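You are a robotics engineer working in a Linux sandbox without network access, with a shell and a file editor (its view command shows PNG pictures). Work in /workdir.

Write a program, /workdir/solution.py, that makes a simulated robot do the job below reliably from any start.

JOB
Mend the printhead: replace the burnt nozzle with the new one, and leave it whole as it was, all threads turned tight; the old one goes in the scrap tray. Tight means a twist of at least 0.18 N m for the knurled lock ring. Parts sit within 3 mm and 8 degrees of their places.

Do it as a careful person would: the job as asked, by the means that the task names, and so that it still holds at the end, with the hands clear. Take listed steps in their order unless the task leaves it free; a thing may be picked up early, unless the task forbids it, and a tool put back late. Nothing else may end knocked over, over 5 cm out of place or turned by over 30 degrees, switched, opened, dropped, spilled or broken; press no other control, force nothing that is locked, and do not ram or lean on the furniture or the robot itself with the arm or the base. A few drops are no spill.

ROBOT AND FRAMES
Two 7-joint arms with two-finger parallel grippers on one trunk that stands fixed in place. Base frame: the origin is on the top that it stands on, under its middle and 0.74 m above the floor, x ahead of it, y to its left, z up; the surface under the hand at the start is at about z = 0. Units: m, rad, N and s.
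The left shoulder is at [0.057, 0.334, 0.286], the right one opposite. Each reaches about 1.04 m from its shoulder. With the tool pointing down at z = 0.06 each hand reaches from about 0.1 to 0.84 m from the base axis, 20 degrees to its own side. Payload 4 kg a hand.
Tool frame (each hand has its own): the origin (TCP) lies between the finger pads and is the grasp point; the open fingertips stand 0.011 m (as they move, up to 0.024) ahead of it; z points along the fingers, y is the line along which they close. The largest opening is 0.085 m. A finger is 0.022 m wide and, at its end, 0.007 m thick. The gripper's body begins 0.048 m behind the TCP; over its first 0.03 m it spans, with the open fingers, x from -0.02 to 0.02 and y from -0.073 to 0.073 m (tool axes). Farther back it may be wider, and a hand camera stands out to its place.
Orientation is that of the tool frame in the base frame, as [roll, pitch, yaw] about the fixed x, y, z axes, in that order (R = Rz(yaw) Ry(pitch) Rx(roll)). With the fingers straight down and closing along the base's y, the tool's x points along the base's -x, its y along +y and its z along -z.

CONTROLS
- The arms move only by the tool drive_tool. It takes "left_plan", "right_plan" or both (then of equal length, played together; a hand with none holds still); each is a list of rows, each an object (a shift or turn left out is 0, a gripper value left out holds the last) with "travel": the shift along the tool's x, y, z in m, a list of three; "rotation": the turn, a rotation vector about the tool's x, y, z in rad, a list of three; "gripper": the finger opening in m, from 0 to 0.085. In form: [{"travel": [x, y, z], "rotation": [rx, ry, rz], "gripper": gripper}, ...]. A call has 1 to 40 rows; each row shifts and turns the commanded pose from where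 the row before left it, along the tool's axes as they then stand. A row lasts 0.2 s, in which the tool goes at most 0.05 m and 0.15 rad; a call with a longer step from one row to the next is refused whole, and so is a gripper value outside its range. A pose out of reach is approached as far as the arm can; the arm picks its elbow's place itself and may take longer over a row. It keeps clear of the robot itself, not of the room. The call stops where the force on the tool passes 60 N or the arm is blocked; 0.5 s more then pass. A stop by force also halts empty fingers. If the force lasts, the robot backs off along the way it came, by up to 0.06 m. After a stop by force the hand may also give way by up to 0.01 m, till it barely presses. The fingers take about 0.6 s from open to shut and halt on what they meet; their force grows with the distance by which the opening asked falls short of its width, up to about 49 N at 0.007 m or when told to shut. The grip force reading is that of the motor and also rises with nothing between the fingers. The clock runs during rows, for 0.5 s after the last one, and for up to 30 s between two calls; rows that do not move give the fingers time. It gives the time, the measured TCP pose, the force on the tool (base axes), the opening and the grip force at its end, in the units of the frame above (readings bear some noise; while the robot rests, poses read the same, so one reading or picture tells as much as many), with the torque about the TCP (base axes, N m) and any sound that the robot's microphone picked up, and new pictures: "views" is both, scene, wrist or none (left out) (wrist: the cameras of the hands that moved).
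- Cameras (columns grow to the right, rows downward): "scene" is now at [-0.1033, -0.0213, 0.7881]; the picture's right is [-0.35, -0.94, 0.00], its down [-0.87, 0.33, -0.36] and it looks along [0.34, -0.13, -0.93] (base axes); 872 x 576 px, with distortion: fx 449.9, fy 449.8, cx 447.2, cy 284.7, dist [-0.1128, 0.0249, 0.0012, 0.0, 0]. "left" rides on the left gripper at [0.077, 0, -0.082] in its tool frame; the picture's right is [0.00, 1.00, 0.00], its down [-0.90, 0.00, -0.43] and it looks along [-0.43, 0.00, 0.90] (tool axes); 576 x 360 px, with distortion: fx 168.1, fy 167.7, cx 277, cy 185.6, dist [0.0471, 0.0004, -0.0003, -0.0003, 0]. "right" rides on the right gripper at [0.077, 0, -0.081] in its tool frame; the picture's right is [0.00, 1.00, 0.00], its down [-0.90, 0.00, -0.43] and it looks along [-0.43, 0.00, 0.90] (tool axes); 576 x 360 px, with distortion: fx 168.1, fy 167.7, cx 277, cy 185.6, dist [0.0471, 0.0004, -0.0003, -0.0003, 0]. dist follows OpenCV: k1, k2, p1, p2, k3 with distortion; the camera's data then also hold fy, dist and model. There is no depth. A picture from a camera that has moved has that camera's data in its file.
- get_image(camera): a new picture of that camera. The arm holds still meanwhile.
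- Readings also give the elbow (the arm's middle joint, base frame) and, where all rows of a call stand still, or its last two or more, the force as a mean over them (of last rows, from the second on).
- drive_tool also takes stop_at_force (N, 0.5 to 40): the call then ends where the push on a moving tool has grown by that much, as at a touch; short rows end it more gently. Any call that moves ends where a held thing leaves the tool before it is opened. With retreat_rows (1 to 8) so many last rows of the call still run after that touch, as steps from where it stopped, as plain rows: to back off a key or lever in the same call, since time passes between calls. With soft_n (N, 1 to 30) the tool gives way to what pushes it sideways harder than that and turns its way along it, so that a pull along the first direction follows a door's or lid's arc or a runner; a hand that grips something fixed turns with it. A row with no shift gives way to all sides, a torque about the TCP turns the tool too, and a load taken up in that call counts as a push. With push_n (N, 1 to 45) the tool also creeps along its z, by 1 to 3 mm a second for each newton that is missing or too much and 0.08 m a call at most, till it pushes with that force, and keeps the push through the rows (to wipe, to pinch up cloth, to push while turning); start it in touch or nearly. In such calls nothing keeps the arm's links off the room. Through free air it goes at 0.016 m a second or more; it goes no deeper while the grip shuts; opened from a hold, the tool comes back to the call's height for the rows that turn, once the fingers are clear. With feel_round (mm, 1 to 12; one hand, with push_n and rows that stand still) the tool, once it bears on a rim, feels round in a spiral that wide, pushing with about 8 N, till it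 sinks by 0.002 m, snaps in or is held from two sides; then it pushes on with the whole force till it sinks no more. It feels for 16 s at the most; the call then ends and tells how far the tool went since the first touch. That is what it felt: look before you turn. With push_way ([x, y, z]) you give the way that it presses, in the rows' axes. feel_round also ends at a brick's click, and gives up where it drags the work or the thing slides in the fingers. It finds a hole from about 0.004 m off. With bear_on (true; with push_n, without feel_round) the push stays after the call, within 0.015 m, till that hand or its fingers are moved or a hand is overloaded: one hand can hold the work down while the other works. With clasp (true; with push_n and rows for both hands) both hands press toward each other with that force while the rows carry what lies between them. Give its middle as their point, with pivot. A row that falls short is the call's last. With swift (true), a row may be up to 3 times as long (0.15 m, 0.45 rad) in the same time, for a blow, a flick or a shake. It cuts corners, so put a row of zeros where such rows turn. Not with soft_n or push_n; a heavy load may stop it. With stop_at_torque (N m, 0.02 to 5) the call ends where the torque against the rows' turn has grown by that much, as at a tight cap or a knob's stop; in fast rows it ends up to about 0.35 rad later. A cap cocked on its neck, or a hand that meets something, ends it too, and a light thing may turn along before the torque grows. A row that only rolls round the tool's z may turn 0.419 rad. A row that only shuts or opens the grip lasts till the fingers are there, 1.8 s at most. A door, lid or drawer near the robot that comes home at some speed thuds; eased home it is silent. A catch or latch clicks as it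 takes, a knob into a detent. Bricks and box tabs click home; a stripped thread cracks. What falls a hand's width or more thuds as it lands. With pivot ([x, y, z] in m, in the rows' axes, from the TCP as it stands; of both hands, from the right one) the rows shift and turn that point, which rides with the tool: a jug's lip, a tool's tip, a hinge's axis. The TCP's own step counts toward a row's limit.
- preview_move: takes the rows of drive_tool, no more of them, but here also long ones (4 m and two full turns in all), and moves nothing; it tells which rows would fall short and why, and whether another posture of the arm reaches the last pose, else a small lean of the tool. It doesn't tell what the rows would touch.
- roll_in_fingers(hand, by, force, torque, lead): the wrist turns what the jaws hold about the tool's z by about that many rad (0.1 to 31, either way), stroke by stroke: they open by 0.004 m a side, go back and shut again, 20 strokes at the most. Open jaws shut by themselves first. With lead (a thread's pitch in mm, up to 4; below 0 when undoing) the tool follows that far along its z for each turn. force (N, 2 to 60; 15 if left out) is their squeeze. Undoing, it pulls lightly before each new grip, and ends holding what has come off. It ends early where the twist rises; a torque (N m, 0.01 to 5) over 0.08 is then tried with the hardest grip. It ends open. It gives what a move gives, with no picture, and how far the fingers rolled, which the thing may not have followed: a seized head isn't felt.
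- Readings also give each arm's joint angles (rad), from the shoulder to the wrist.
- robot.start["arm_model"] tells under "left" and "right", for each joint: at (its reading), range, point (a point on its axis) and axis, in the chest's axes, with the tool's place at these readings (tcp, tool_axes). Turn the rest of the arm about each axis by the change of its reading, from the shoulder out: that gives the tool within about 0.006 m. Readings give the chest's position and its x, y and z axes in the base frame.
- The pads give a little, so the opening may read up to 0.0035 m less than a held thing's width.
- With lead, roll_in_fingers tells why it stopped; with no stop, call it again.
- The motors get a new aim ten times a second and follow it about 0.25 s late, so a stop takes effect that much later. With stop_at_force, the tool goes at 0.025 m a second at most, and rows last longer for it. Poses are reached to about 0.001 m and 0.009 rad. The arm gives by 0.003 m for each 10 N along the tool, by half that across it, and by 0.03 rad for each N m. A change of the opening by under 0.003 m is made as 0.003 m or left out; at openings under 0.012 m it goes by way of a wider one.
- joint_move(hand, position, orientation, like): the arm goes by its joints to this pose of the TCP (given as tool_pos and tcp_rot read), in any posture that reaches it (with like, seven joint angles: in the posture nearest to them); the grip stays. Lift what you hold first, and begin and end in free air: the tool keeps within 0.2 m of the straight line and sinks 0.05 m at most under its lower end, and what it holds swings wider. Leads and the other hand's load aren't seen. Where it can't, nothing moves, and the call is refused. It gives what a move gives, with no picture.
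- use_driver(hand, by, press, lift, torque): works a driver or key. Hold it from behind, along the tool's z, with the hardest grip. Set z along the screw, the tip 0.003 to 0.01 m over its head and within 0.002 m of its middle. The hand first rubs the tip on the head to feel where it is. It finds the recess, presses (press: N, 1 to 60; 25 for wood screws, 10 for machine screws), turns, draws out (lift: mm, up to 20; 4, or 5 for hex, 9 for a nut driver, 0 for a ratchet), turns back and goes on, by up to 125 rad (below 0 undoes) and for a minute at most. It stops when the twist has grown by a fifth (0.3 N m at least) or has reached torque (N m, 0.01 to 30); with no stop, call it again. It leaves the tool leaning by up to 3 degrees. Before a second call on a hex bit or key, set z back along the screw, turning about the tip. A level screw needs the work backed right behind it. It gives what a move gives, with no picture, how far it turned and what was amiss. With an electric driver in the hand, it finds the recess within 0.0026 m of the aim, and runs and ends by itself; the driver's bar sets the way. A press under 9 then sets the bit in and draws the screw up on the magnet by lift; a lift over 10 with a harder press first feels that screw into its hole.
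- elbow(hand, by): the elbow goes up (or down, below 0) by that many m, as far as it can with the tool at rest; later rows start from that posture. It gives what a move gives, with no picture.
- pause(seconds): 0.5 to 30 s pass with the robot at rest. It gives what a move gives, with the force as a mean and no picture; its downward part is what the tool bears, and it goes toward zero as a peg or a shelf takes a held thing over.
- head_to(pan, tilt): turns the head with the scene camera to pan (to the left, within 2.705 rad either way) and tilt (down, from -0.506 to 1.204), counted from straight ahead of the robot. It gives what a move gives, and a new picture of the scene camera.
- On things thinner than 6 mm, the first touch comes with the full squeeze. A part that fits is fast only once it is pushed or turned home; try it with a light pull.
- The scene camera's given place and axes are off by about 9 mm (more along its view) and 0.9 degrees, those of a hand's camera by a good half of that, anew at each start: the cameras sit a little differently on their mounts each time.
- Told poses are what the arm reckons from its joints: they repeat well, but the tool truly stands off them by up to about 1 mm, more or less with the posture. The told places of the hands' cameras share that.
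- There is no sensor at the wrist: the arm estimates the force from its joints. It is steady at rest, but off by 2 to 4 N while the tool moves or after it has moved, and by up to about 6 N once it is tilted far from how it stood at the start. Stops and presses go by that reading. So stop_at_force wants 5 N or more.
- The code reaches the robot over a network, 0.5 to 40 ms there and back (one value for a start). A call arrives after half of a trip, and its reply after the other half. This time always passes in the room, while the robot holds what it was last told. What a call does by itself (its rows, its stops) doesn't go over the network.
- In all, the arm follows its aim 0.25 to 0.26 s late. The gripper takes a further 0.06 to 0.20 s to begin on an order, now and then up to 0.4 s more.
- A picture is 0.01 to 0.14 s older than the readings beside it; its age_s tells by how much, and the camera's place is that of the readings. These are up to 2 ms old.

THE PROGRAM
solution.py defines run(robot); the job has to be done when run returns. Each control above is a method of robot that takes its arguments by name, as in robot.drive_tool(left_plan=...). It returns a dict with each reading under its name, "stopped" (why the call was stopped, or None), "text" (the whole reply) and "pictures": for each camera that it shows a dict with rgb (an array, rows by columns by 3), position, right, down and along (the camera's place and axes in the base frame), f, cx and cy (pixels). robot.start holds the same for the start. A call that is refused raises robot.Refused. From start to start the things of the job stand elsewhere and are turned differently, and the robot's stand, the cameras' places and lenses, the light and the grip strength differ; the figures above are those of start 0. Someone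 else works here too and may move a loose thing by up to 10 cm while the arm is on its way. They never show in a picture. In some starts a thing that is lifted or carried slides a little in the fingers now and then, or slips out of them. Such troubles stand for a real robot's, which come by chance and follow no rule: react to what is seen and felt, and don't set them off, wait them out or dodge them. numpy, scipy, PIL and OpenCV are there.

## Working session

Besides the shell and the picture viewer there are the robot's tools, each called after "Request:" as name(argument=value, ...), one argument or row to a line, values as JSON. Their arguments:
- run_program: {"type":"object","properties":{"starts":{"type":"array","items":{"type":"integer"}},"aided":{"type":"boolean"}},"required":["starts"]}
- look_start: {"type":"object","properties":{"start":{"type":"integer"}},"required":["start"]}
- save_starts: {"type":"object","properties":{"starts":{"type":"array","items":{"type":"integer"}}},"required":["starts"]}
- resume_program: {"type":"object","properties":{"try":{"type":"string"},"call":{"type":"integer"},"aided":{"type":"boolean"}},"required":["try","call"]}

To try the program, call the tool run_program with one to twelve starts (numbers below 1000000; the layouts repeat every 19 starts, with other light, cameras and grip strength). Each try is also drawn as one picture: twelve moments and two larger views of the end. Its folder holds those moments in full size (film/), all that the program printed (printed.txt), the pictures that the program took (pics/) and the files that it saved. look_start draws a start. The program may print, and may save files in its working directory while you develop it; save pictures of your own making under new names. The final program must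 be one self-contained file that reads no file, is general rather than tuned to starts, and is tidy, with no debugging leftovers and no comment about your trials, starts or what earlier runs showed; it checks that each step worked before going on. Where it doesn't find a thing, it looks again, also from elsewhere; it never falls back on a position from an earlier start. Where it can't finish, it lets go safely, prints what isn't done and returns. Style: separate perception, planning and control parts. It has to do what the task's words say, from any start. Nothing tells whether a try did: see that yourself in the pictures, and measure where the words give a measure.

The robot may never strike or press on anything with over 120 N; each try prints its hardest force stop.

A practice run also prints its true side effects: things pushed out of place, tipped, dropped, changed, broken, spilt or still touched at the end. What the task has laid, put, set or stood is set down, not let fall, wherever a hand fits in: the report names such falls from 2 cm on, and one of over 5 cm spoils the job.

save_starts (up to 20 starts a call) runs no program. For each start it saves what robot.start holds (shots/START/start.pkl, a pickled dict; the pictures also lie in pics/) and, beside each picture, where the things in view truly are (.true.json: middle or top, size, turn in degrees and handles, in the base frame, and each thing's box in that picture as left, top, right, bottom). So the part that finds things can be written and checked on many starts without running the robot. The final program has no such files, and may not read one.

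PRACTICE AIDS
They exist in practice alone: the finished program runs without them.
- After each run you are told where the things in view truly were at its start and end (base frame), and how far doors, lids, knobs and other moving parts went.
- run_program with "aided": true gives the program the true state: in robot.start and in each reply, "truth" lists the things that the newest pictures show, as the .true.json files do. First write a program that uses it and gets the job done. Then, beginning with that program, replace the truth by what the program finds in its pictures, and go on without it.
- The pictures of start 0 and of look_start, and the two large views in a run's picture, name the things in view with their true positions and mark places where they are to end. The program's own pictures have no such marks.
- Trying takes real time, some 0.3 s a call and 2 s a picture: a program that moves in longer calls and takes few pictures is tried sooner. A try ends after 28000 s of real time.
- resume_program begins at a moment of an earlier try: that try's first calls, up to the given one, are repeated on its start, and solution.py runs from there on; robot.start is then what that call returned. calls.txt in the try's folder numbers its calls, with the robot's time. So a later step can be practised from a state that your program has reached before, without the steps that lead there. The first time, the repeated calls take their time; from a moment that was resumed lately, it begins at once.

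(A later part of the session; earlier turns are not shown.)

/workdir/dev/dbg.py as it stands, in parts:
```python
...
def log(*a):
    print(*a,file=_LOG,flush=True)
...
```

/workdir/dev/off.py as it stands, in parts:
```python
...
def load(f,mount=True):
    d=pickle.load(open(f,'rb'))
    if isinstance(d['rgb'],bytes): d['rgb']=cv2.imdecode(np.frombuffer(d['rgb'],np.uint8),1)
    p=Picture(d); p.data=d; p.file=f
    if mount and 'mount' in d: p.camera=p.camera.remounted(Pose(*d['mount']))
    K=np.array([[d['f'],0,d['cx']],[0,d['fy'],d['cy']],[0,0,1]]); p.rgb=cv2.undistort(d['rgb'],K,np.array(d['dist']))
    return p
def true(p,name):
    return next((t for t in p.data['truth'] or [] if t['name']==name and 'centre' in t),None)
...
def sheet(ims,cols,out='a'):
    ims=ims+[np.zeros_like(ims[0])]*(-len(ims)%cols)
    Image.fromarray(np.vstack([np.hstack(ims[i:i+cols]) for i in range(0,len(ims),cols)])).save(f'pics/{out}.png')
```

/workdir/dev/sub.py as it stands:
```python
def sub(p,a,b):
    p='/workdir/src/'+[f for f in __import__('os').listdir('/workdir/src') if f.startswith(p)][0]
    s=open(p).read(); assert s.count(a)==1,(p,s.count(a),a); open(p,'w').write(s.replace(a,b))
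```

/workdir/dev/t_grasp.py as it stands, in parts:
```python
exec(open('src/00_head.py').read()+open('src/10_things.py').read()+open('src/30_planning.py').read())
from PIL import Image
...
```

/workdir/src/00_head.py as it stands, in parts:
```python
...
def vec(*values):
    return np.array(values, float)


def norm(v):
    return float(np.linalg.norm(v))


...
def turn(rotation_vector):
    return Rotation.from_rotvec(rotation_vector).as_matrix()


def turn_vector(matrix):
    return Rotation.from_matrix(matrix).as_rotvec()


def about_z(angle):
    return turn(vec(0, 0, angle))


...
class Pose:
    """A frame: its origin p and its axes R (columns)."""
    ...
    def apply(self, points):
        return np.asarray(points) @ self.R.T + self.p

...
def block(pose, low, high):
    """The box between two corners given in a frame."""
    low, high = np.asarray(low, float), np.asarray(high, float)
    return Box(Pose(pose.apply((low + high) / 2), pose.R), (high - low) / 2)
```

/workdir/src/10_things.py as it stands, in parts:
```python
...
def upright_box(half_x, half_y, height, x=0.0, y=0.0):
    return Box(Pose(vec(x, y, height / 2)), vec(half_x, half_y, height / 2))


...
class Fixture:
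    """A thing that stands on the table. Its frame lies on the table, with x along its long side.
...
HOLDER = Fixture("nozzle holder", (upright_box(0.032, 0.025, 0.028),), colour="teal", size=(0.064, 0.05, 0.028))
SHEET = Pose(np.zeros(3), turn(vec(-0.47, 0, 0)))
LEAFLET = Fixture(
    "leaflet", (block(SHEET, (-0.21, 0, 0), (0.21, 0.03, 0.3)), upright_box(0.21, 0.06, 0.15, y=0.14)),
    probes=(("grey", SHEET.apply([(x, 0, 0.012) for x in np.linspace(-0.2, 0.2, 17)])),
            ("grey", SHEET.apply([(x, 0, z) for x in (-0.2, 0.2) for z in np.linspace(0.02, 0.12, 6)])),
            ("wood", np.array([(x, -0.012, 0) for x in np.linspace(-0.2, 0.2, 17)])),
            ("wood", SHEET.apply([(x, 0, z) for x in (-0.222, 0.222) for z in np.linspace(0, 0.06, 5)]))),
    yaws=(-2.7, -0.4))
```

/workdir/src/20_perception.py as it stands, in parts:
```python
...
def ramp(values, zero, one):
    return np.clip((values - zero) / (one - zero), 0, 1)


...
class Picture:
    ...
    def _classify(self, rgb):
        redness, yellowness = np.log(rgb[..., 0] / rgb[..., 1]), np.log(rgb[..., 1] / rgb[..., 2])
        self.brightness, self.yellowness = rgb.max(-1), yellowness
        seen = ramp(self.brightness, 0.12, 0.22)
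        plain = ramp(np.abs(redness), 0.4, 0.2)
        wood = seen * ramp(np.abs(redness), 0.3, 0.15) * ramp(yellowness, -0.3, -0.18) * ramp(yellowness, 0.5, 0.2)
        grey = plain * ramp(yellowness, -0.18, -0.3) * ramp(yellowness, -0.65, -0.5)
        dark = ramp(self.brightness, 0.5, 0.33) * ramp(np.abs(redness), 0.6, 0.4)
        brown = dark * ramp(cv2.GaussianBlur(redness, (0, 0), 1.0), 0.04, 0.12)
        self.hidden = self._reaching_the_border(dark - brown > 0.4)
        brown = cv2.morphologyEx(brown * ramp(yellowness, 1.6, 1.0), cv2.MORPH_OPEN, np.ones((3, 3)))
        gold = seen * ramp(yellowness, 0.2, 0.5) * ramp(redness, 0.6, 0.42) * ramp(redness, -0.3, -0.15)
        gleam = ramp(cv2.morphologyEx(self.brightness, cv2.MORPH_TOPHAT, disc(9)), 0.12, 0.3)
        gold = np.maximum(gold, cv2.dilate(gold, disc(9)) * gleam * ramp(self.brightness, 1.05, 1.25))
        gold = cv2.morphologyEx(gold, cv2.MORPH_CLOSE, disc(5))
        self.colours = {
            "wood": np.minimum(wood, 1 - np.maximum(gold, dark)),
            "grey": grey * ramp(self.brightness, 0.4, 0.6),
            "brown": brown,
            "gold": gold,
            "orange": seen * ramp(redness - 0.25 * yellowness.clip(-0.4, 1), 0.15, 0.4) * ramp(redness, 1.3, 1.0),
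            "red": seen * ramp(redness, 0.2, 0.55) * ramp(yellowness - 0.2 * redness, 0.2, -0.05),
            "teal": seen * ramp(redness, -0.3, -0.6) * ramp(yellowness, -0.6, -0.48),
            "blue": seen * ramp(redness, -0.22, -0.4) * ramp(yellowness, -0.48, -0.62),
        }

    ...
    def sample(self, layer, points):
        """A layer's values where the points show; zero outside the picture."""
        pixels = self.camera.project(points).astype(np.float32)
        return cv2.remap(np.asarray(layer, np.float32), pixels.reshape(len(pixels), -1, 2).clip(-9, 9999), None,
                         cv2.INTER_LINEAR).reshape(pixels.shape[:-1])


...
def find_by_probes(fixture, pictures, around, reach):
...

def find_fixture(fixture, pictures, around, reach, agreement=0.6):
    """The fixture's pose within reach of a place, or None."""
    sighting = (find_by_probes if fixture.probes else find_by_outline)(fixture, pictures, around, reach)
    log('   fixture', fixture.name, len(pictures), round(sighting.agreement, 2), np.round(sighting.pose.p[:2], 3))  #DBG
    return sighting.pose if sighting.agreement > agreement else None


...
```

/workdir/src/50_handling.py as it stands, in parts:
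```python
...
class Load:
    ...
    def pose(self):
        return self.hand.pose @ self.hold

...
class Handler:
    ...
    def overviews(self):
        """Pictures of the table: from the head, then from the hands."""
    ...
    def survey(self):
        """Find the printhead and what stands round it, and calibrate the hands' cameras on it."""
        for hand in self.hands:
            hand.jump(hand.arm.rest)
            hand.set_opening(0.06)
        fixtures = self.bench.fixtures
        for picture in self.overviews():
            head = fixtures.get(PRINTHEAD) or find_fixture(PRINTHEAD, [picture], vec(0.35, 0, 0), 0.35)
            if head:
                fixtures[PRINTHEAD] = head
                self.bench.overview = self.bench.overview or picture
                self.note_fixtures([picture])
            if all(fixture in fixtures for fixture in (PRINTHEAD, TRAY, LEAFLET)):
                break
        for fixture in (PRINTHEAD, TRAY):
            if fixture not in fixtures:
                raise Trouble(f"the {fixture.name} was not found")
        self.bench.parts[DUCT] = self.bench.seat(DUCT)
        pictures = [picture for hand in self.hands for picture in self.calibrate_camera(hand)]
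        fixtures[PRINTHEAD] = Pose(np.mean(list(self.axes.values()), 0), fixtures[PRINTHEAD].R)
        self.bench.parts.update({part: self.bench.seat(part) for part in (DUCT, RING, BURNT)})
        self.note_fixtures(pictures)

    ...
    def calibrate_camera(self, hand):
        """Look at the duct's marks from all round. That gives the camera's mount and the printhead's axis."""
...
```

View /workdir/runs/023_start52/film.png

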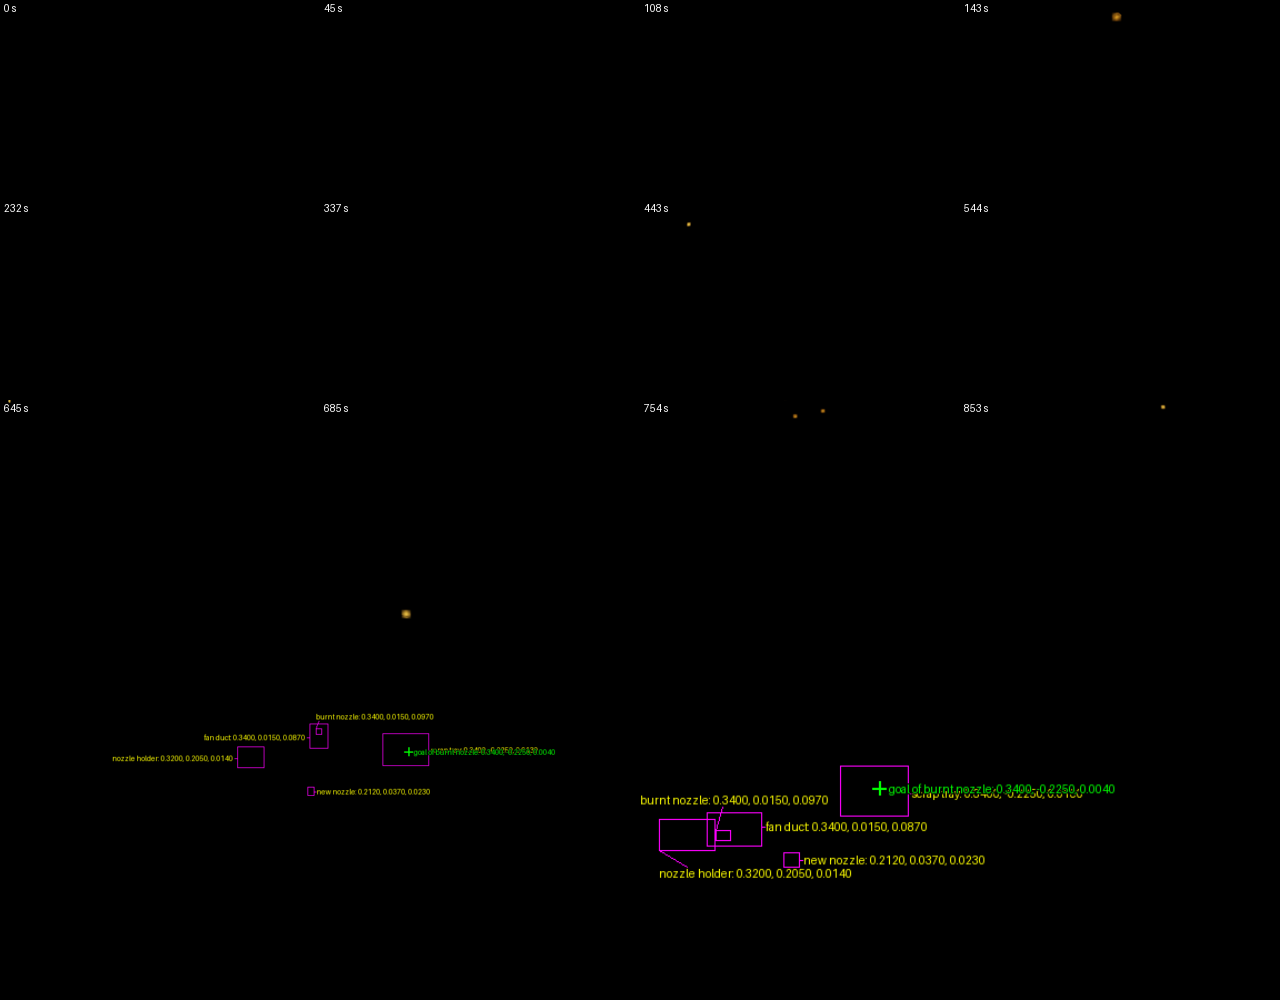

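Request:
save_starts(
  starts=[52],
)

```text
shots/52: start.pkl, pics/000_scene.true.json, pics/000_right.true.json, pics/000_left.true.json
```

```bash
cd /workdir && python3 - <<'E'
import pickle,glob,cv2,numpy as np
from PIL import Image
ims=[]
for f in sorted(glob.glob('runs/023_start52/*.pkl'))[:8]:
    d=pickle.load(open(f,'rb')); a=cv2.imdecode(np.frombuffer(d['rgb'],np.uint8),1)
    print(f[-18:],d['cam'],a.mean((0,1)).round(2),a.std().round(2),a.max(),np.percentile(a,[50,99,99.9]), [k for k in d if k not in ('rgb','reading','truth')][-6:])
    g=cv2.GaussianBlur(a.astype(np.float32),(0,0),2); ims.append(cv2.resize(np.clip(g*60,0,255).astype(np.uint8),(480,300)))
Image.fromarray(np.vstack([np.hstack(ims[:2]),np.hstack(ims[3:5])])).save('pics/a.png')
for n in (52,18):
  for f in sorted(glob.glob(f'shots/{n}/**/*.png',recursive=True)):
    a=np.array(Image.open(f)); print(f,a.mean().round(2),a.max())
E
```

```text
/005_overviews.pkl scene [0.75 0.72 0.66] 3.33 253 [ 0.  4. 12.] ['cy', 'fy', 'dist', 'model', 'age_s', 'cam']
/006_overviews.pkl scene [0.66 0.65 0.63] 1.85 211 [0. 4. 5.] ['cy', 'fy', 'dist', 'model', 'age_s', 'cam']
/007_overviews.pkl scene [0.63 0.62 0.62] 0.96 7 [0. 4. 5.] ['cy', 'fy', 'dist', 'model', 'age_s', 'cam']
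/009_overviews.pkl left [0.35 0.36 0.35] 0.6 4 [0. 2. 3.] ['fy', 'dist', 'model', 'age_s', 'cam', 'mount']
/011_overviews.pkl left [0.36 0.36 0.36] 0.6 4 [0. 2. 3.] ['fy', 'dist', 'model', 'age_s', 'cam', 'mount']
/014_overviews.pkl left [0.36 0.36 0.36] 0.6 4 [0. 2. 3.] ['fy', 'dist', 'model', 'age_s', 'cam', 'mount']
/016_overviews.pkl left [0.36 0.35 0.36] 0.6 5 [0. 2. 3.] ['fy', 'dist', 'model', 'age_s', 'cam', 'mount']
/019_overviews.pkl left [0.35 0.36 0.35] 0.6 5 [0. 2. 3.] ['fy', 'dist', 'model', 'age_s', 'cam', 'mount']
shots/52/pics/000_left.png 0.46 250
shots/52/pics/000_right.png 0.39 61
shots/52/pics/000_scene.png 0.63 8
shots/18/pics/000_left.png 0.61 9
shots/18/pics/000_right.png 0.89 11
shots/18/pics/000_scene.png 0.25 209
```

View /workdir/pics/a.png

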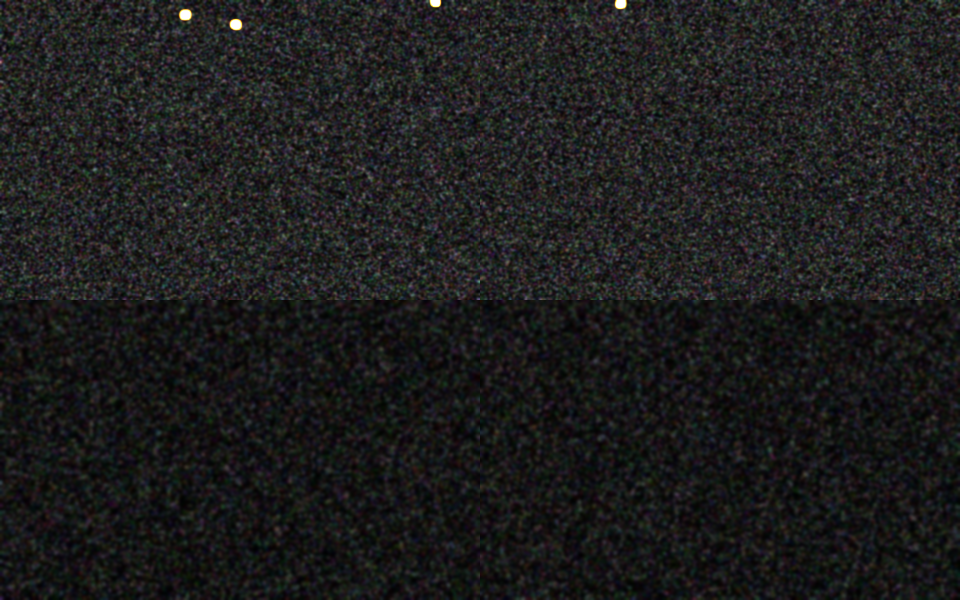

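```bash
cd /workdir && grep -E "wheel|CALIB|TROUBLE|picture.*calib" runs/023_start47/log.txt | head -50 | cut -c1-150 | tr '\n' ';' | sed 's/  */ /g; s/picture//g; s/calibrate_camera//g'; echo; echo; cat runs/02[23]_start*/log.txt | grep -E "^ +wheel" | awk '{print int($2*50)/50}' | sort -n | uniq -c | tr '\n' ' '; echo; grep -E "LOCATED lock|check lock|TROUBLE" runs/023_start44/log.txt | cut -c1-170
```

```text
 #7  left ; #11  left ; #13  left ; #15  left ; #18  left ; wheel 0.166; wheel 0.24; wheel 0.249; wheel 0.276; wheel 0.242;CALIB left 5 [ 0.2 0.8 -2.1] [-0.1 11.3 2.6] axis [339.7 115.9 0. ] err 0.38; #21  right ; #25  right ; wheel 0.222; wheel 0.125;TROUBLE the right camera doesn't show the fan duct's marks; #31  left ; #35  left ; #37  left ; #39  left ; #42  left ; wheel 0.181; wheel 0.239; wheel 0.239; wheel 0.263; wheel 0.241;CALIB left 5 [ 0.5 -0. -0. ] [ 0.6 -2.9 -1.7] axis [339.7 116.2 0. ] err 0.17; #45  right ; #47  right ; #49  right ; #52  right ; #55  right ; wheel 0.223; wheel 0.272; wheel 0.28; wheel 0.276; wheel 0.267;CALIB right 5 [-2.9 3.4 -5.3] [ 3.6 -1.6 -0. ] axis [340.6 114.9 0. ] err 0.31;TROUBLE the right hand did not get there: stopped in row 12 (right hand): the held thing left the tool; the commanded pose is now the measured one; wheel 0.008; wheel 0.058; wheel 0.006; wheel 0.006; wheel 0.007; wheel 0.007; wheel 0.063; wheel 0.275; wheel 0.29; wheel 0.269; wheel 0.269;

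     19 0       1 0.04       1 0.06       2 0.08       4 0.1       8 0.12       3 0.14      22 0.16      33 0.18      30 0.2      62 0.22      75 0.24      75 0.26      17 0.28       3 0.3 
LOCATED lock ring 0.1712 -0.0381 0.0065 tilt 0.0 head 0 | true [0.17, -0.037, 0.007] 0 -163.0 age 0 err [ 1.2 -1.1 -0.5]
   check lock ring 0.0 3.3
TROUBLE the lock ring isn't where it should be
LOCATED lock ring 0.2050 0.0449 0.0065 tilt 0.0 head 0 | true [0.204, 0.046, 0.007] 0 -159.0 age 0 err [ 1.  -1.1 -0.5]
LOCATED lock ring 0.2042 0.0459 0.0065 tilt 0.0 head 0 | true [0.204, 0.046, 0.007] 0 -159.0 age 0 err [ 0.2 -0.1 -0.5]
   check lock ring 0.93 0.3
   check lock ring 0.83 1.5
   check lock ring 0.82 0.9
```

```bash
cd /workdir && sed -n '/#19 /,/TROUBLE/p' runs/023_start47/log.txt | cut -c1-170 | head -14; grep -E "fixture (leaflet|printhead)" runs/023_start47/log.txt | head; grep FIXTURE runs/023_start47/log.txt; python3 - <<'E'
exec(open('/workdir/dev/off.py').read())
ims=[load(f).rgb for f in sorted(glob.glob('runs/023_start47/02[15]_*.pkl'))]
sheet(ims,2)
E
```

```text
  #19 56.8 drive l n24  p 0.3797 0.3907 0.3253 r [3.14, 0.003, 0.189] F [0.1, -0.6, -0.2] w 0.0604 g 0.1 q7 0.044  
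  #20 62.7 drive r n27  p 0.3345 0.1115 0.2178 r [-3.142, -0.003, -1.569] F [0.2, 0.2, -0.6] w 0.0604 g 0.1 q7 -2.595  
  #21 picture right calibrate_camera
   fixture printhead 1 0.86 [0.337 0.113]
   fixture leaflet 1 0.62 [0.466 0.271]
  #22 71.6 drive r n40  p 0.3260 0.1298 0.2214 r [2.578, 0.387, 1.984] F [1.6, -1.5, -0.6] w 0.0604 g 0.1 q7 0.101  
  #23 74.3 drive r n11  p 0.3007 0.1138 0.1426 r [2.831, 0.639, 2.65] F [1.7, -0.9, -0.2] w 0.0604 g 0.0 q7 0.372  
  #24 75.6 elbow r n0 {'by': 0.3} p 0.3003 0.1142 0.1436 r [2.831, 0.639, 2.648] F [1.5, -1.7, -0.3] w 0.0604 g 0.0 q7 0.429  ['right hand out of reach, approached as far
  #25 picture right calibrate_camera
      wheel 0.222
      wheel 0.125
TROUBLE the right camera doesn't show the fan duct's marks
   fixture printhead 1 0.91 [0.322 0.125]
   fixture leaflet 1 0.88 [0.432 0.166]
   fixture printhead 1 0.76 [0.335 0.117]
   fixture leaflet 1 0.71 [0.45  0.149]
   fixture printhead 1 0.86 [0.337 0.113]
   fixture leaflet 1 0.62 [0.466 0.271]
   fixture leaflet 1 0.88 [0.432 0.166]
   fixture printhead 1 0.77 [0.34  0.117]
   fixture leaflet 1 0.73 [0.453 0.148]
   fixture printhead 1 0.85 [0.337 0.113]
FIXTURE scrap tray [2.3 0.5] 1
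FIXTURE nozzle holder [0.3 1.6] 1
FIXTURE printhead leaflet [6.1 0.3] 0
FIXTURE fan duct [0.1 0.5] -63
```

View /workdir/pics/a.png

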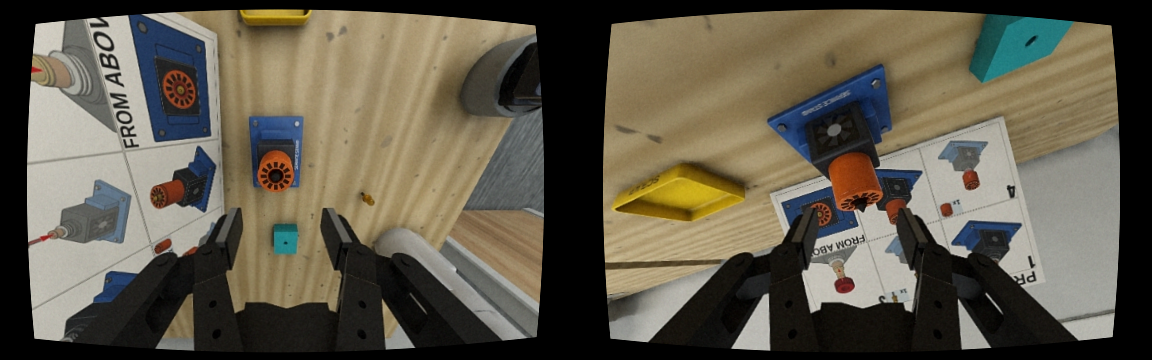

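```bash
cd /workdir && cat > dev/t_fx.py <<'E'
import glob,re,numpy as np,math,sys
rows={}
for f in sorted(glob.glob('runs/0*_start*/log.txt')):
    if f[5:8]<sys.argv[1]: continue
    t=open(f).read(); m=re.search(r'^END (.*)',t,re.M)
    if not m: continue
    E=eval(m.group(1))
    for name,key in (('leaflet','printhead leaflet'),('scrap tray','scrap tray'),('nozzle holder','nozzle holder'),('printhead','fan duct')):
        if key not in E: continue
        c,_,yaw,_=E[key]; c=np.array(c[:2])
        if name=='leaflet': a=math.radians(yaw); c=c+0.094*np.array([math.sin(a),-math.cos(a)])
        for k,m in enumerate(re.finditer(r'fixture %s (\d+) ([\d.]+) \[(.*?)\]'%name,t)):
            p=np.array(m.group(3).split(),float); rows.setdefault(name,[]).append((f[5:17],k,int(m.group(1)),float(m.group(2)),round(float(np.linalg.norm(p-c))*1000)))
for name,r in rows.items():
    a=np.array([x[1:] for x in r]); ok=a[:,2]>0.6
    print(name,len(r),'accepted',ok.sum(),'first score pct',np.percentile(a[a[:,0]==0,2],[5,20,50]),'err first',np.percentile(a[(a[:,0]==0)&ok,3],[50,90,100]),'err later',np.percentile(a[(a[:,0]>0)&ok,3],[50,90,100]),'later score',np.percentile(a[a[:,0]>0,2],[5,20,50]))
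    print('   ',[x for x in r if x[3]>0.6 and x[4]>(22 if x[1] else 35)][:24])
E
python3 dev/t_fx.py 019
```

```text
leaflet 156 accepted 153 first score pct [0.85  0.88  0.915] err first [ 14.5  27.3 615. ] err later [  7.   42.8 847. ] later score [0.65 0.73 0.81]
    [('019_start5/l', 1, 1, 0.71, 38), ('020_start11/', 2, 1, 0.77, 37), ('020_start12/', 2, 1, 0.73, 90), ('022_start32/', 2, 1, 0.65, 112), ('022_start39/', 0, 1, 0.82, 615), ('022_start39/', 2, 1, 0.75, 746), ('022_start39/', 3, 10, 0.87, 847), ('022_start43/', 1, 1, 0.69, 44), ('022_start49/', 2, 1, 0.63, 53), ('022_start56/', 1, 1, 0.73, 52), ('023_start40/', 1, 1, 0.69, 77), ('023_start44/', 1, 1, 0.67, 53), ('023_start47/', 2, 1, 0.62, 120), ('023_start50/', 2, 1, 0.65, 144), ('023_start51/', 1, 1, 0.78, 37), ('023_start51/', 2, 1, 0.66, 152), ('023_start54/', 1, 1, 0.73, 38), ('023_start55/', 0, 1, 0.88, 36), ('023_start55/', 2, 1, 0.77, 41)]
scrap tray 205 accepted 205 first score pct [0.9085 0.91   0.93  ] err first [12.5 26.6 32. ] err later [ 1.  6. 23.] later score [0.753 0.82  0.88 ]
    [('023_start47/', 1, 1, 0.9, 23)]
nozzle holder 185 accepted 185 first score pct [0.94 0.95 0.96] err first [13.  25.3 29. ] err later [ 2.  10.4 21. ] later score [0.88 0.9  0.93]
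    []
printhead 357 accepted 116 first score pct [0.817 0.9   0.9  ] err first [ 13.   25.3 138. ] err later [  5.   9. 142.] later score [0. 0. 0.]
    [('020_start37/', 0, 1, 0.9, 138), ('020_start37/', 1, 1, 0.88, 139), ('020_start37/', 2, 1, 0.81, 142)]
```

```bash
cd /workdir && python3 - <<'E'
exec(open('/workdir/dev/off.py').read())
n=0
for d in sorted(glob.glob('runs/0[12]*_start*')):
    fs=sorted(glob.glob(d+'/[0-9]*.pkl')); first={};last={}
    if not fs: continue
    n+=1
    for f in fs:
        x=pickle.load(open(f,'rb'))
        for t in (x.get('truth') or []) if isinstance(x,dict) else []:
            if 'centre' in t: first.setdefault(t['name'],t['centre']); last[t['name']]=t['centre']
    for k in ('printhead leaflet','scrap tray','nozzle holder'):
        if k in first and norm(vec(*first[k])-last[k])>0.004: print(d,k,first[k],last[k])
print(n)
fs=sorted(glob.glob('runs/022_start39/*overviews.pkl')); print(fs)
p=load(fs[0]); g=(p.colours['grey']*255).astype(np.uint8); w=(p.colours['wood']*255).astype(np.uint8)
sheet([cv2.resize(a,None,fx=.7,fy=.7,interpolation=cv2.INTER_AREA) for a in (p.rgb,np.dstack([g,w,0*w]))],2)
E
grep "fixture leaflet" runs/022_start39/log.txt
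```

```text
runs/022_start49 nozzle holder [0.17, 0.105, 0.014] [0.166, 0.106, 0.014]
66
['runs/022_start39/005_overviews.pkl', 'runs/022_start39/033_overviews.pkl']
   fixture leaflet 1 0.82 [0.081 0.496]
   fixture leaflet 1 0.0 [-0.039  0.376]
   fixture leaflet 1 0.75 [-0.048  0.542]
   fixture leaflet 10 0.87 [-0.126  0.606]
```

View /workdir/pics/a.png

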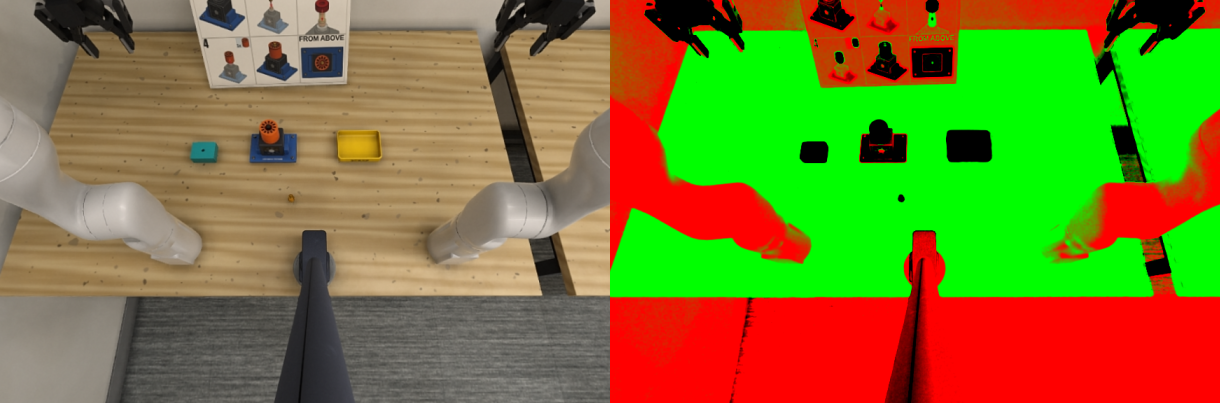

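```bash
cd /workdir && cat > dev/t_leaf.py <<'E'
exec(open('/workdir/dev/off.py').read())
def leaf(d):
    for f in sorted(glob.glob(d+'/[0-9]*.pkl')):
        for t in pickle.load(open(f,'rb'))['truth'] or []:
            if t['name']=='printhead leaflet' and 'centre' in t:
                l=Pose(vec(*t['centre'][:2],0),about_z(math.radians(t['yaw']))); return Pose(l.apply(vec(0,-0.094,0)),l.R)
if __name__=='__main__':
  X,Z=np.meshgrid(np.arange(-0.24,0.24,0.001),np.arange(0.32,-0.02,-0.001)); P=SHEET.apply(np.stack([X,0*X,Z],-1))
  acc={k:0 for k in ('blue','rgb','n')}
  for d in sorted(glob.glob('runs/023_start*')):
    if '52' in d: continue
    L=leaf(d)
    for f in sorted(glob.glob(d+'/*calibrate_camera.pkl')):
        p=load(f); W=L.apply(P)
        if (p.camera.pose.p-L.p)@(L.R@SHEET.R[:,1])>-0.1: continue
        v=p.sample(~p.hidden,W)*((W-p.camera.pose.p)@p.camera.pose.axis>0.05)
        acc['n']+=v; acc['blue']+=v*p.sample(p.colours['blue'],W); acc['rgb']+=v[...,None]*np.dstack([p.sample(p.rgb[...,k],W) for k in range(3)])
  n=np.maximum(acc['n'],1); a=(acc['rgb']/n[...,None]).astype(np.uint8); b=np.dstack([(acc['blue']/n*255).astype(np.uint8)]*3)
  for im in (a,b):
    im[20::50,::4]=(255,0,0); im[::4,40::50]=(255,0,0)
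  sheet([a,b],2)
E
python3 dev/t_leaf.py
```

```text
(no output)
```

View /workdir/pics/a.png

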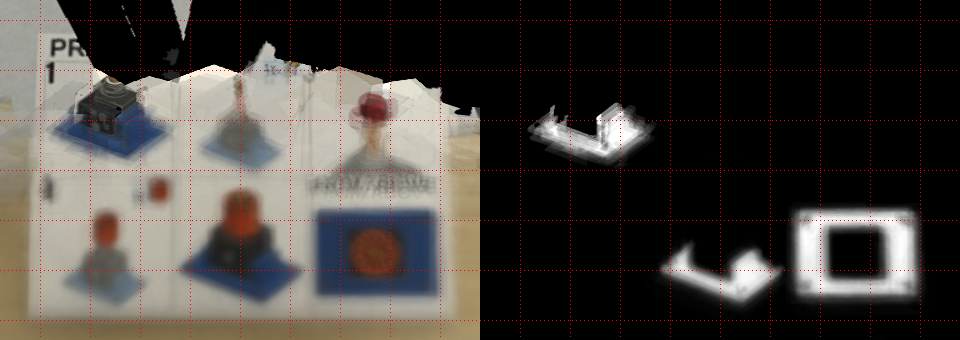

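```bash
cd /workdir && python3 - <<'E'
exec(open('dev/sub.py').read())
s=open('src/10_things.py').read()
a=s.index('SHEET = ')
s=s[:a]+'''SHEET = Pose(np.zeros(3), turn(vec(-0.47, 0, 0)))


def on_sheet(xs, zs):
    return SHEET.apply([(x, 0, z) for x in xs for z in zs])


# The leaflet leans back, and is known by its lower edge and by the colours of its lower row of drawings.
LEAFLET = Fixture(
    "leaflet", (block(SHEET, (-0.21, 0, 0), (0.21, 0.03, 0.3)), upright_box(0.21, 0.06, 0.15, y=0.14)),
    probes=(("grey", on_sheet(np.linspace(-0.2, 0.2, 17), [0.01])),
            ("wood", np.array([(x, -0.012, 0) for x in np.linspace(-0.2, 0.2, 17)])),
            ("blue", on_sheet((0.083, 0.097, 0.175, 0.189), np.linspace(0.033, 0.101, 4))),
            ("orange", np.vstack([on_sheet((0.126, 0.146), (0.057, 0.077)),
                                  on_sheet((-0.008, 0.008), (0.097, 0.117)), on_sheet([-0.135], (0.083, 0.097))]))),
    yaws=(-2.7, -0.4))


'''
open('src/10_things.py','w').write(s)
sub('20',"grey = plain * ramp(yellowness, -0.18, -0.3) *","grey = plain * ramp(yellowness, -0.1, -0.22) *")
E
cat > dev/t_leaf2.py <<'E'
exec(open('/workdir/dev/t_leaf.py').read().split('if __name__')[0])
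def log(*a): pass
R={'over':[],'high':[],'all':[]}
for d in sorted(glob.glob('runs/019_start*')+glob.glob('runs/02*_start*'))[int(sys.argv[1])::2]:
    L=leaf(d); fs=sorted(glob.glob(d+'/*calibrate_camera.pkl'))
    if not fs or not L: continue
    p=load(sorted(glob.glob(d+'/*overviews.pkl'))[0]); head=vec(*true(p,'fan duct')['centre'][:2],0)
    def rec(k,s): R[k].append((d[5:],round(s.agreement,2),round(norm(s.pose.p-L.p)*1000),round(math.degrees(norm(turn_vector(s.pose.R.T@L.R))))))
    s=find_by_probes(LEAFLET,[p],head,0.4); rec('over',s)
    ps=[load(f) for f in fs[:10]]
    for q in [q for q in ps if q.camera.pose.p[2]>0.27][:2]: rec('high',find_by_probes(LEAFLET,[q],s.pose.p,0.12))
    rec('all',find_by_probes(LEAFLET,ps,s.pose.p,0.12))
for k,r in R.items():
    a=np.array([x[1:] for x in r]); ok=a[:,0]>0.6
    print(k,len(a),ok.sum(),'score',np.percentile(a[:,0],[0,10,50]),'err',np.percentile(a[ok,1],[50,90,100]),np.percentile(a[ok,2],[50,90,100]),[x for x in r if x[1]>0.4 and x[2]>30])
E
export OMP_NUM_THREADS=1; python3 dev/t_leaf2.py 0 & python3 dev/t_leaf2.py 1; wait
```

```text
over 18 18 score [0.95999998 0.95999998 0.98500001] err [14.5 30.  41. ] [1.  1.3 2. ] [('022_start39', np.float32(1.0), 41, 0)]
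high 36 35 score [0.57999998 0.92500001 1.        ] err [ 7. 11. 15.] [0. 1. 3.] [('022_start43', np.float32(0.58), 134, 1)]
all 18 18 score [0.83999997 0.88699999 0.95499998] err [4.  5.3 8. ] [0.5 1.  1. ] []
over 20 20 score [0.95999998 0.97900002 0.99000001] err [15. 27. 32.] [0.  1.1 2. ] [('023_start55', np.float32(0.98), 32, 1)]
high 40 38 score [0.56999999 0.817      0.97500002] err [ 5.  11.9 16. ] [0. 1. 2.] [('022_start42', np.float32(0.57), 131, 2)]
all 20 20 score [0.83999997 0.87       0.965     ] err [ 3.5  9.1 12. ] [0. 1. 1.] []
```

```bash
cd /workdir && python3 - <<'E'
exec(open('dev/sub.py').read())
sub('20',"reach, agreement=0.6)","reach, agreement=0.7)")
E
P='^(TROUBLE|LOCATED|GRASP|LOWERED|STEP|FELT)' W=150 dev/S 023 50 | sed -n '/TROUBLE/,$p' | head -24;  W=170 dev/L 023 51 "STEP put the new" 60 | grep -vE "fixture|pose new" | head -48
```

```text
TROUBLE the left hand did not get there: stopped in row 9 (left hand): the held thing left the tool; the commanded pose is now the measured one
LOCATED fan duct 0.2024 -0.0207 0.0210 tilt 180.0 head 0 | true [0.183, -0.039, 0.025] 172 93.0 age 18 err [19.4 18.3 -4. ]
STEP unscrew the lock ring
LOWERED lock ring [ 0.1 -0.  -0.2]
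STEP put the burnt nozzle in the scrap tray
GRASP burnt nozzle [('left', 0.25), ('right', 0.2)] (array([ 0.,  0., 48.]), 0)
LOWERED burnt nozzle [ 0.7  0.1 -6.6]
LOCATED burnt nozzle 0.3409 -0.1161 0.0085 tilt 98.0 head -92 | true [0.34, 0.115, 0.097] 0 -90.0 age 66 err [   0.9 -231.1  -88.5]
STEP put the new nozzle in
LOCATED new nozzle 0.2828 0.2369 0.0225 tilt 0.0 head 0 | true [0.284, 0.236, 0.023] 0 79.0 age 74 err [-1.2  0.9 -0.5]
GRASP new nozzle [('left', 0.55), ('right', 0.2)] (array([ 0.,  0., 48.]), 0)
LOCATED new nozzle 0.2841 0.2365 0.0225 tilt 0.0 head 0 | true [0.284, 0.236, 0.023] 0 79.0 age 83 err [ 0.1  0.5 -0.5]
GRASP new nozzle [('left', 0.55), ('right', 0.2)] (array([ 0.,  0., 48.]), 0)
LOWERED new nozzle [ 0.1 -0.1 -0.6]
STEP screw the lock ring tight
LOCATED lock ring 0.2206 0.0780 0.0065 tilt 0.0 head 0 | true [0.34, 0.115, 0.094] 0 -90.0 age 107 err [-119.4  -37.   -87.5]
GRASP lock ring [('left', 1.01), ('right', 0.69)] (array([ 0.,  0., 25.]), 0)
LOWERED lock ring [ 0.3 -0.3  3. ]
STEP press the fan duct home
LOCATED fan duct 0.2034 -0.0210 0.0210 tilt 180.0 head 0 | true [0.183, -0.039, 0.025] 172 93.0 age 150 err [20.4 18.  -4. ]
GRASP fan duct [('left', 0.97), ('right', inf)] (array([-9.,  2.,  2.]), 135)
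LOCATED fan duct 0.2027 -0.0209 0.0210 tilt 180.0 head 0 | true [0.183, -0.039, 0.025] 172 93.0 age 158 err [19.7 18.1 -4. ]
GRASP fan duct [('left', 0.97), ('right', inf)] (array([-9.,  2.,  2.]), 135)
LOWERED fan duct [-0.1 -0.3  1.3]
STEP put the new nozzle in
 #106 307.7 drive r n6 p 0.2715 -0.0162 0.0723 F [0.7, -0.5, 0.4] w 0.06 g 0.1 
 #108 picture right look_round
 #109 315.3 drive r n29 p 0.2716 -0.0070 0.0722 F [-1.0, 1.2, 0.8] w 0.06 g 0.1 
 #111 picture right look_round
 #112 320.3 drive r n15 p 0.2662 -0.0115 0.0721 F [-0.4, 1.1, 0.2] w 0.06 g 0.1 
 #114 picture right look_round
LOCATED new nozzle 0.2780 -0.0059 0.0085 tilt 98.0 head -144 | true [0.28, -0.005, 0.008] 98 122.0 age 0 err [-2. -0.9 0.5]
GRASP new nozzle [('left', 2.3), ('right', inf)] (array([-22., 0., 36.]), 90)
 #115 329.5 drive r n27 p 0.3797 -0.3908 0.3259 F [0.7, 0.2, -0.4] w 0.06 g 0.1 
 #116 335.6 drive l n27 p 0.2657 -0.0120 0.0720 F [1.1, -1.0, -0.9] w 0.0604 g 0.1 
 #117 picture left look_round
 #118 339.2 drive l n15 p 0.2715 -0.0167 0.0724 F [-0.5, 0.0, -1.1] w 0.0604 g 0.0 
 #119 picture left look_round
 #120 345.6 drive l n29 p 0.2708 -0.0079 0.0725 F [2.3, 0.2, -1.4] w 0.0604 g 0.0 
 #122 picture left look_round
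LOCATED new nozzle 0.2787 -0.0060 0.0085 tilt 98.0 head -144 | true [0.28, -0.005, 0.008] 98 122.0 age 0 err [-1.3 -1. 0.5]
GRASP new nozzle [('left', 2.3), ('right', inf)] (array([-22., 0., 36.]), 90)
 #123 350.0 drive l n1 p 0.2708 -0.0079 0.0723 F [1.1, 0.3, -0.5] w 0.0324 g 0.0 
 #124 352.7 drive l n11 p 0.2615 -0.0207 0.0686 F [0.5, 0.5, 0.0] w 0.0324 g 0.0 
 #125 353.6 drive l n2 p 0.2623 -0.0183 0.0641 F [1.7, -0.4, -3.0] w 0.0324 g 0.2 
 #126 356.0 drive l n9 sf9 p 0.2660 -0.0144 0.0279 F [-0.3, 1.1, 0.4] w 0.0324 g 0.0 
 #127 picture left check_place
 check new nozzle 0.87 0.9
 #128 357.2 drive l n1 p 0.2660 -0.0145 0.0290 F [-0.5, -0.3, 0.3] w 0.0124 g 35.7 
 #129 359.3 drive l n8 p 0.2657 -0.0148 0.0592 F [0.3, 0.2, -0.4] w 0.0124 g 35.9 HOLDERR [ 2.1 0.7 -0. ] tilt 98/98 
 #130 367.9 drive l n40 p 0.2963 0.1371 0.1952 F [-1.6, -2.5, 1.9] w 0.012 g 35.7 HOLDERR [3. 0.5 0.3] tilt 0/0 
 #131 369.0 drive l n3 p 0.2960 0.1372 0.1512 F [-1.4, -2.4, 0.9] w 0.012 g 36.0 HOLDERR [3. 0.8 0.3] tilt 0/0 
 #132 picture left lower
 #133 369.8 drive l n1 p 0.2960 0.1370 0.1469 F [0.3, -2.7, 2.7] w 0.012 g 36.5 HOLDERR [2.7 0.8 0.1] tilt 0/0 
 #134 370.5 drive l n1 p 0.2949 0.1357 0.1430 F [-2.2, -2.4, 2.4] w 0.012 g 36.0 HOLDERR [ 2.8 0.7 -0.2] tilt 0/0 
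 #135 372.5 drive l n14 sf8 p 0.2954 0.1360 0.1294 F [-1.9, -0.5, 1.1] w 0.012 g 35.3 HOLDERR [2.2 0.4 0.2] tilt 1/0 ['TOUCH']
LOWERED new nozzle [-0.5 0.1 20.2]
 #136 389.7 drive l n5 {'push_n': 10, 'push_way': [1.0, -0.0, -0.001], 'feel_round': 4} p 0.2924 0.1449 0.1086 F [-1.3, -1.0, 1.9] w 0.0 g 26.3 HOLDERR [0.8 4.6 6.6] tilt
TROUBLE the new nozzle has left the fingers
 #137 390.9 drive l n3 p 0.3025 0.1837 0.1068 F [-1.0, -3.6, 1.7] w 0.0 g 26.5 
 #138 397.8 drive l n31 p 0.2893 0.1161 0.1540 F [0.1, -0.2, -0.9] w 0.0 g 26.1 
 #139 398.9 drive l n1 p 0.2893 0.1170 0.1540 F [-0.2, 0.7, -0.7] w 0.0596 g 0.1 
 #140 picture left look_round
 #141 402.5 drive l n15 p 0.2918 0.1233 0.1537 F [0.9, 0.1, -0.7] w 0.0596 g 0.1 
 #142 picture left look_round
 #143 406.1 drive l n15 p 0.2856 0.1253 0.1535 F [0.5, 0.0, 0.1] w 0.0596 g 0.0 
 #144 picture left look_round
 #145 408.4 drive l n1 p 0.2884 0.1179 0.1529 F [0.8, -1.0, -0.6] w 0.0596 g 0.2 
 #146 picture left look_round
 #147 412.0 drive l n15 p 0.2946 0.1149 0.1526 F [0.0, 0.5, -1.3] w 0.0596 g 0.0 
 #148 picture left look_round
 #149 415.6 drive l n15 p 0.2924 0.1082 0.1527 F [0.5, 0.7, -1.2] w 0.0596 g 0.1 
```

```bash
cd /workdir && grep -E "#136 |CALIB|#150|^LOCATED new" runs/023_start51/log.txt | cut -c1-700; grep -h -A1 "feel_round" runs/0{19,2?}_start*/log.txt | grep -v "^--" | sed -E 's/.*feel_round.: 4\}//; s/ r \[[^]]*\]//' | cut -c1-420
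```

```text
CALIB left 5 [ 0.7 -0.3  3.6] [-2.2  0.7 -0.5] axis [290.2 114.2   0. ] err 0.15
CALIB right 5 [2.  1.9 0.4] [0.5 8.5 4.3] axis [289.8 114.7   0. ] err 0.32
LOCATED new nozzle 0.2780 -0.0058 0.0085 tilt 98.0 head -145 | true [0.28, -0.005, 0.008] 98 122.0 age 0 err [-2.  -0.8  0.5]
LOCATED new nozzle 0.2780 -0.0059 0.0085 tilt 98.0 head -144 | true [0.28, -0.005, 0.008] 98 122.0 age 0 err [-2.  -0.9  0.5]
LOCATED new nozzle 0.2787 -0.0060 0.0085 tilt 98.0 head -144 | true [0.28, -0.005, 0.008] 98 122.0 age 0 err [-1.3 -1.   0.5]
  #136 389.7 drive l n5 {'push_n': 10, 'push_way': [1.0, -0.0, -0.001], 'feel_round': 4} p 0.2924 0.1449 0.1086 r [0.056, 1.523, -1.749] F [-1.3, -1.0, 1.9] w 0.0 g 26.3 q7 0.232 HOLDERR [0.8 4.6 6.6] tilt 2/3 ['the left tool went since the first touch: [-0.0029, 0.0084, -0.0028]', 'stopped in row 5 (left hand): the held thing left the tool']
  #150 picture left look_round
LOCATED new nozzle 0.2904 0.1145 0.0948 tilt 2.5 head -149 | true [0.29, 0.115, 0.097] 0 -129.0 age 0 err [ 0.4 -0.5 -2.2]
 p 0.2962 -0.0130 0.1100 F [-2.5, -1.7, 3.9] w 0.0124 g 42.0 q7 0.267 HOLDERR [ 0.6 -0.3  0.9] tilt 1/1 ['the left tool went since the first touch: [0.0007, 0.0001, -0.0185]', 'stopped in row 5 (left hand): it sank and bears again, or is held from two sides']
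FELT [ 1.4 -0.1  0.6]
 p 0.3404 0.1158 0.1160 F [0.2, 1.0, 1.4] w 0.03 g 44.1 q7 -0.113 HOLDERR [-0.9 -0.   0.4] tilt 0/0 ['the right tool went since the first touch: [0.0005, -0.0006, -0.0116]', 'stopped in row 5 (right hand): it sank and bears again, or is held from two sides']
FELT [0.6 0.1 3.4]
 p 0.2403 -0.0852 0.1154 F [-0.3, 0.5, -0.3] w 0.0291 g 36.8 q7 -0.082 HOLDERR [ 0.4  0.  -0.6] tilt 0/1 ['the left tool went since the first touch: [0.0002, 0.0007, -0.0029]', 'stopped in row 5 (left hand): it sank and bears again, or is held from two sides']
FELT [0.8 0.8 2.4]
 p 0.3401 -0.0347 0.1247 F [10.3, 6.4, 4.7] w 0.0288 g 45.5 q7 0.178 HOLDERR [-0.8  0.   8.2] tilt 0/1 ['the right tool went since the first touch: [-0.0004, -0.0003, -0.0004]']
FELT [ 0.8  0.2 11.2]
 p 0.2732 0.0995 0.1097 F [-8.8, 5.6, 6.5] w 0.0124 g 38.2 q7 0.024 HOLDERR [ 0.4  0.3 -0.6] tilt 0/2 ['the left tool went since the first touch: [-0.0009, 0.0013, -0.0012]']
FELT [0.1 1.7 0.4]
 p 0.2885 -0.0837 0.1149 F [-1.1, -2.3, 1.9] w 0.0295 g 41.1 q7 0.112 HOLDERR [ 1.4 -0.8 -0.2] tilt 0/0 ['the left tool went since the first touch: [-0.0001, -0.0007, -0.0128]', 'stopped in row 5 (left hand): it sank and bears again, or is held from two sides']
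FELT [-0.6 -0.9  2.8]
 p 0.2889 -0.0354 0.1150 F [0.8, -0.3, 1.8] w 0.0297 g 42.5 q7 0.112 HOLDERR [ 1.2  0.4 -0.7] tilt 0/0 ['the right tool went since the first touch: [-0.0018, 0.0006, -0.0134]', 'stopped in row 5 (right hand): it sank and bears again, or is held from two sides']
FELT [-0.2 -0.4  2.3]
 p 0.2924 0.1449 0.1086 F [-1.3, -1.0, 1.9] w 0.0 g 26.3 q7 0.232 HOLDERR [0.8 4.6 6.6] tilt 2/3 ['the left tool went since the first touch: [-0.0029, 0.0084, -0.0028]', 'stopped in row 5 (left hand): the held thing left the tool']
TROUBLE the new nozzle has left the fingers
 p 0.2408 -0.0858 0.1160 F [0.5, -1.4, 1.4] w 0.0288 g 43.8 q7 -0.234 HOLDERR [-1.6  0.4  0.2] tilt 0/0 ['the left tool went since the first touch: [0.0005, 0.0004, -0.0117]', 'stopped in row 5 (left hand): it sank and bears again, or is held from two sides']
FELT [ 1.  -0.1  3.2]
 p 0.2907 0.1163 0.1154 F [0.1, 0.7, 2.1] w 0.03 g 47.8 q7 0.199 HOLDERR [-1.6  0.1  0.2] tilt 0/0 ['the right tool went since the first touch: [0.0003, -0.0009, -0.0117]', 'stopped in row 5 (right hand): it sank and bears again, or is held from two sides']
FELT [0.4 0.5 3.2]
```

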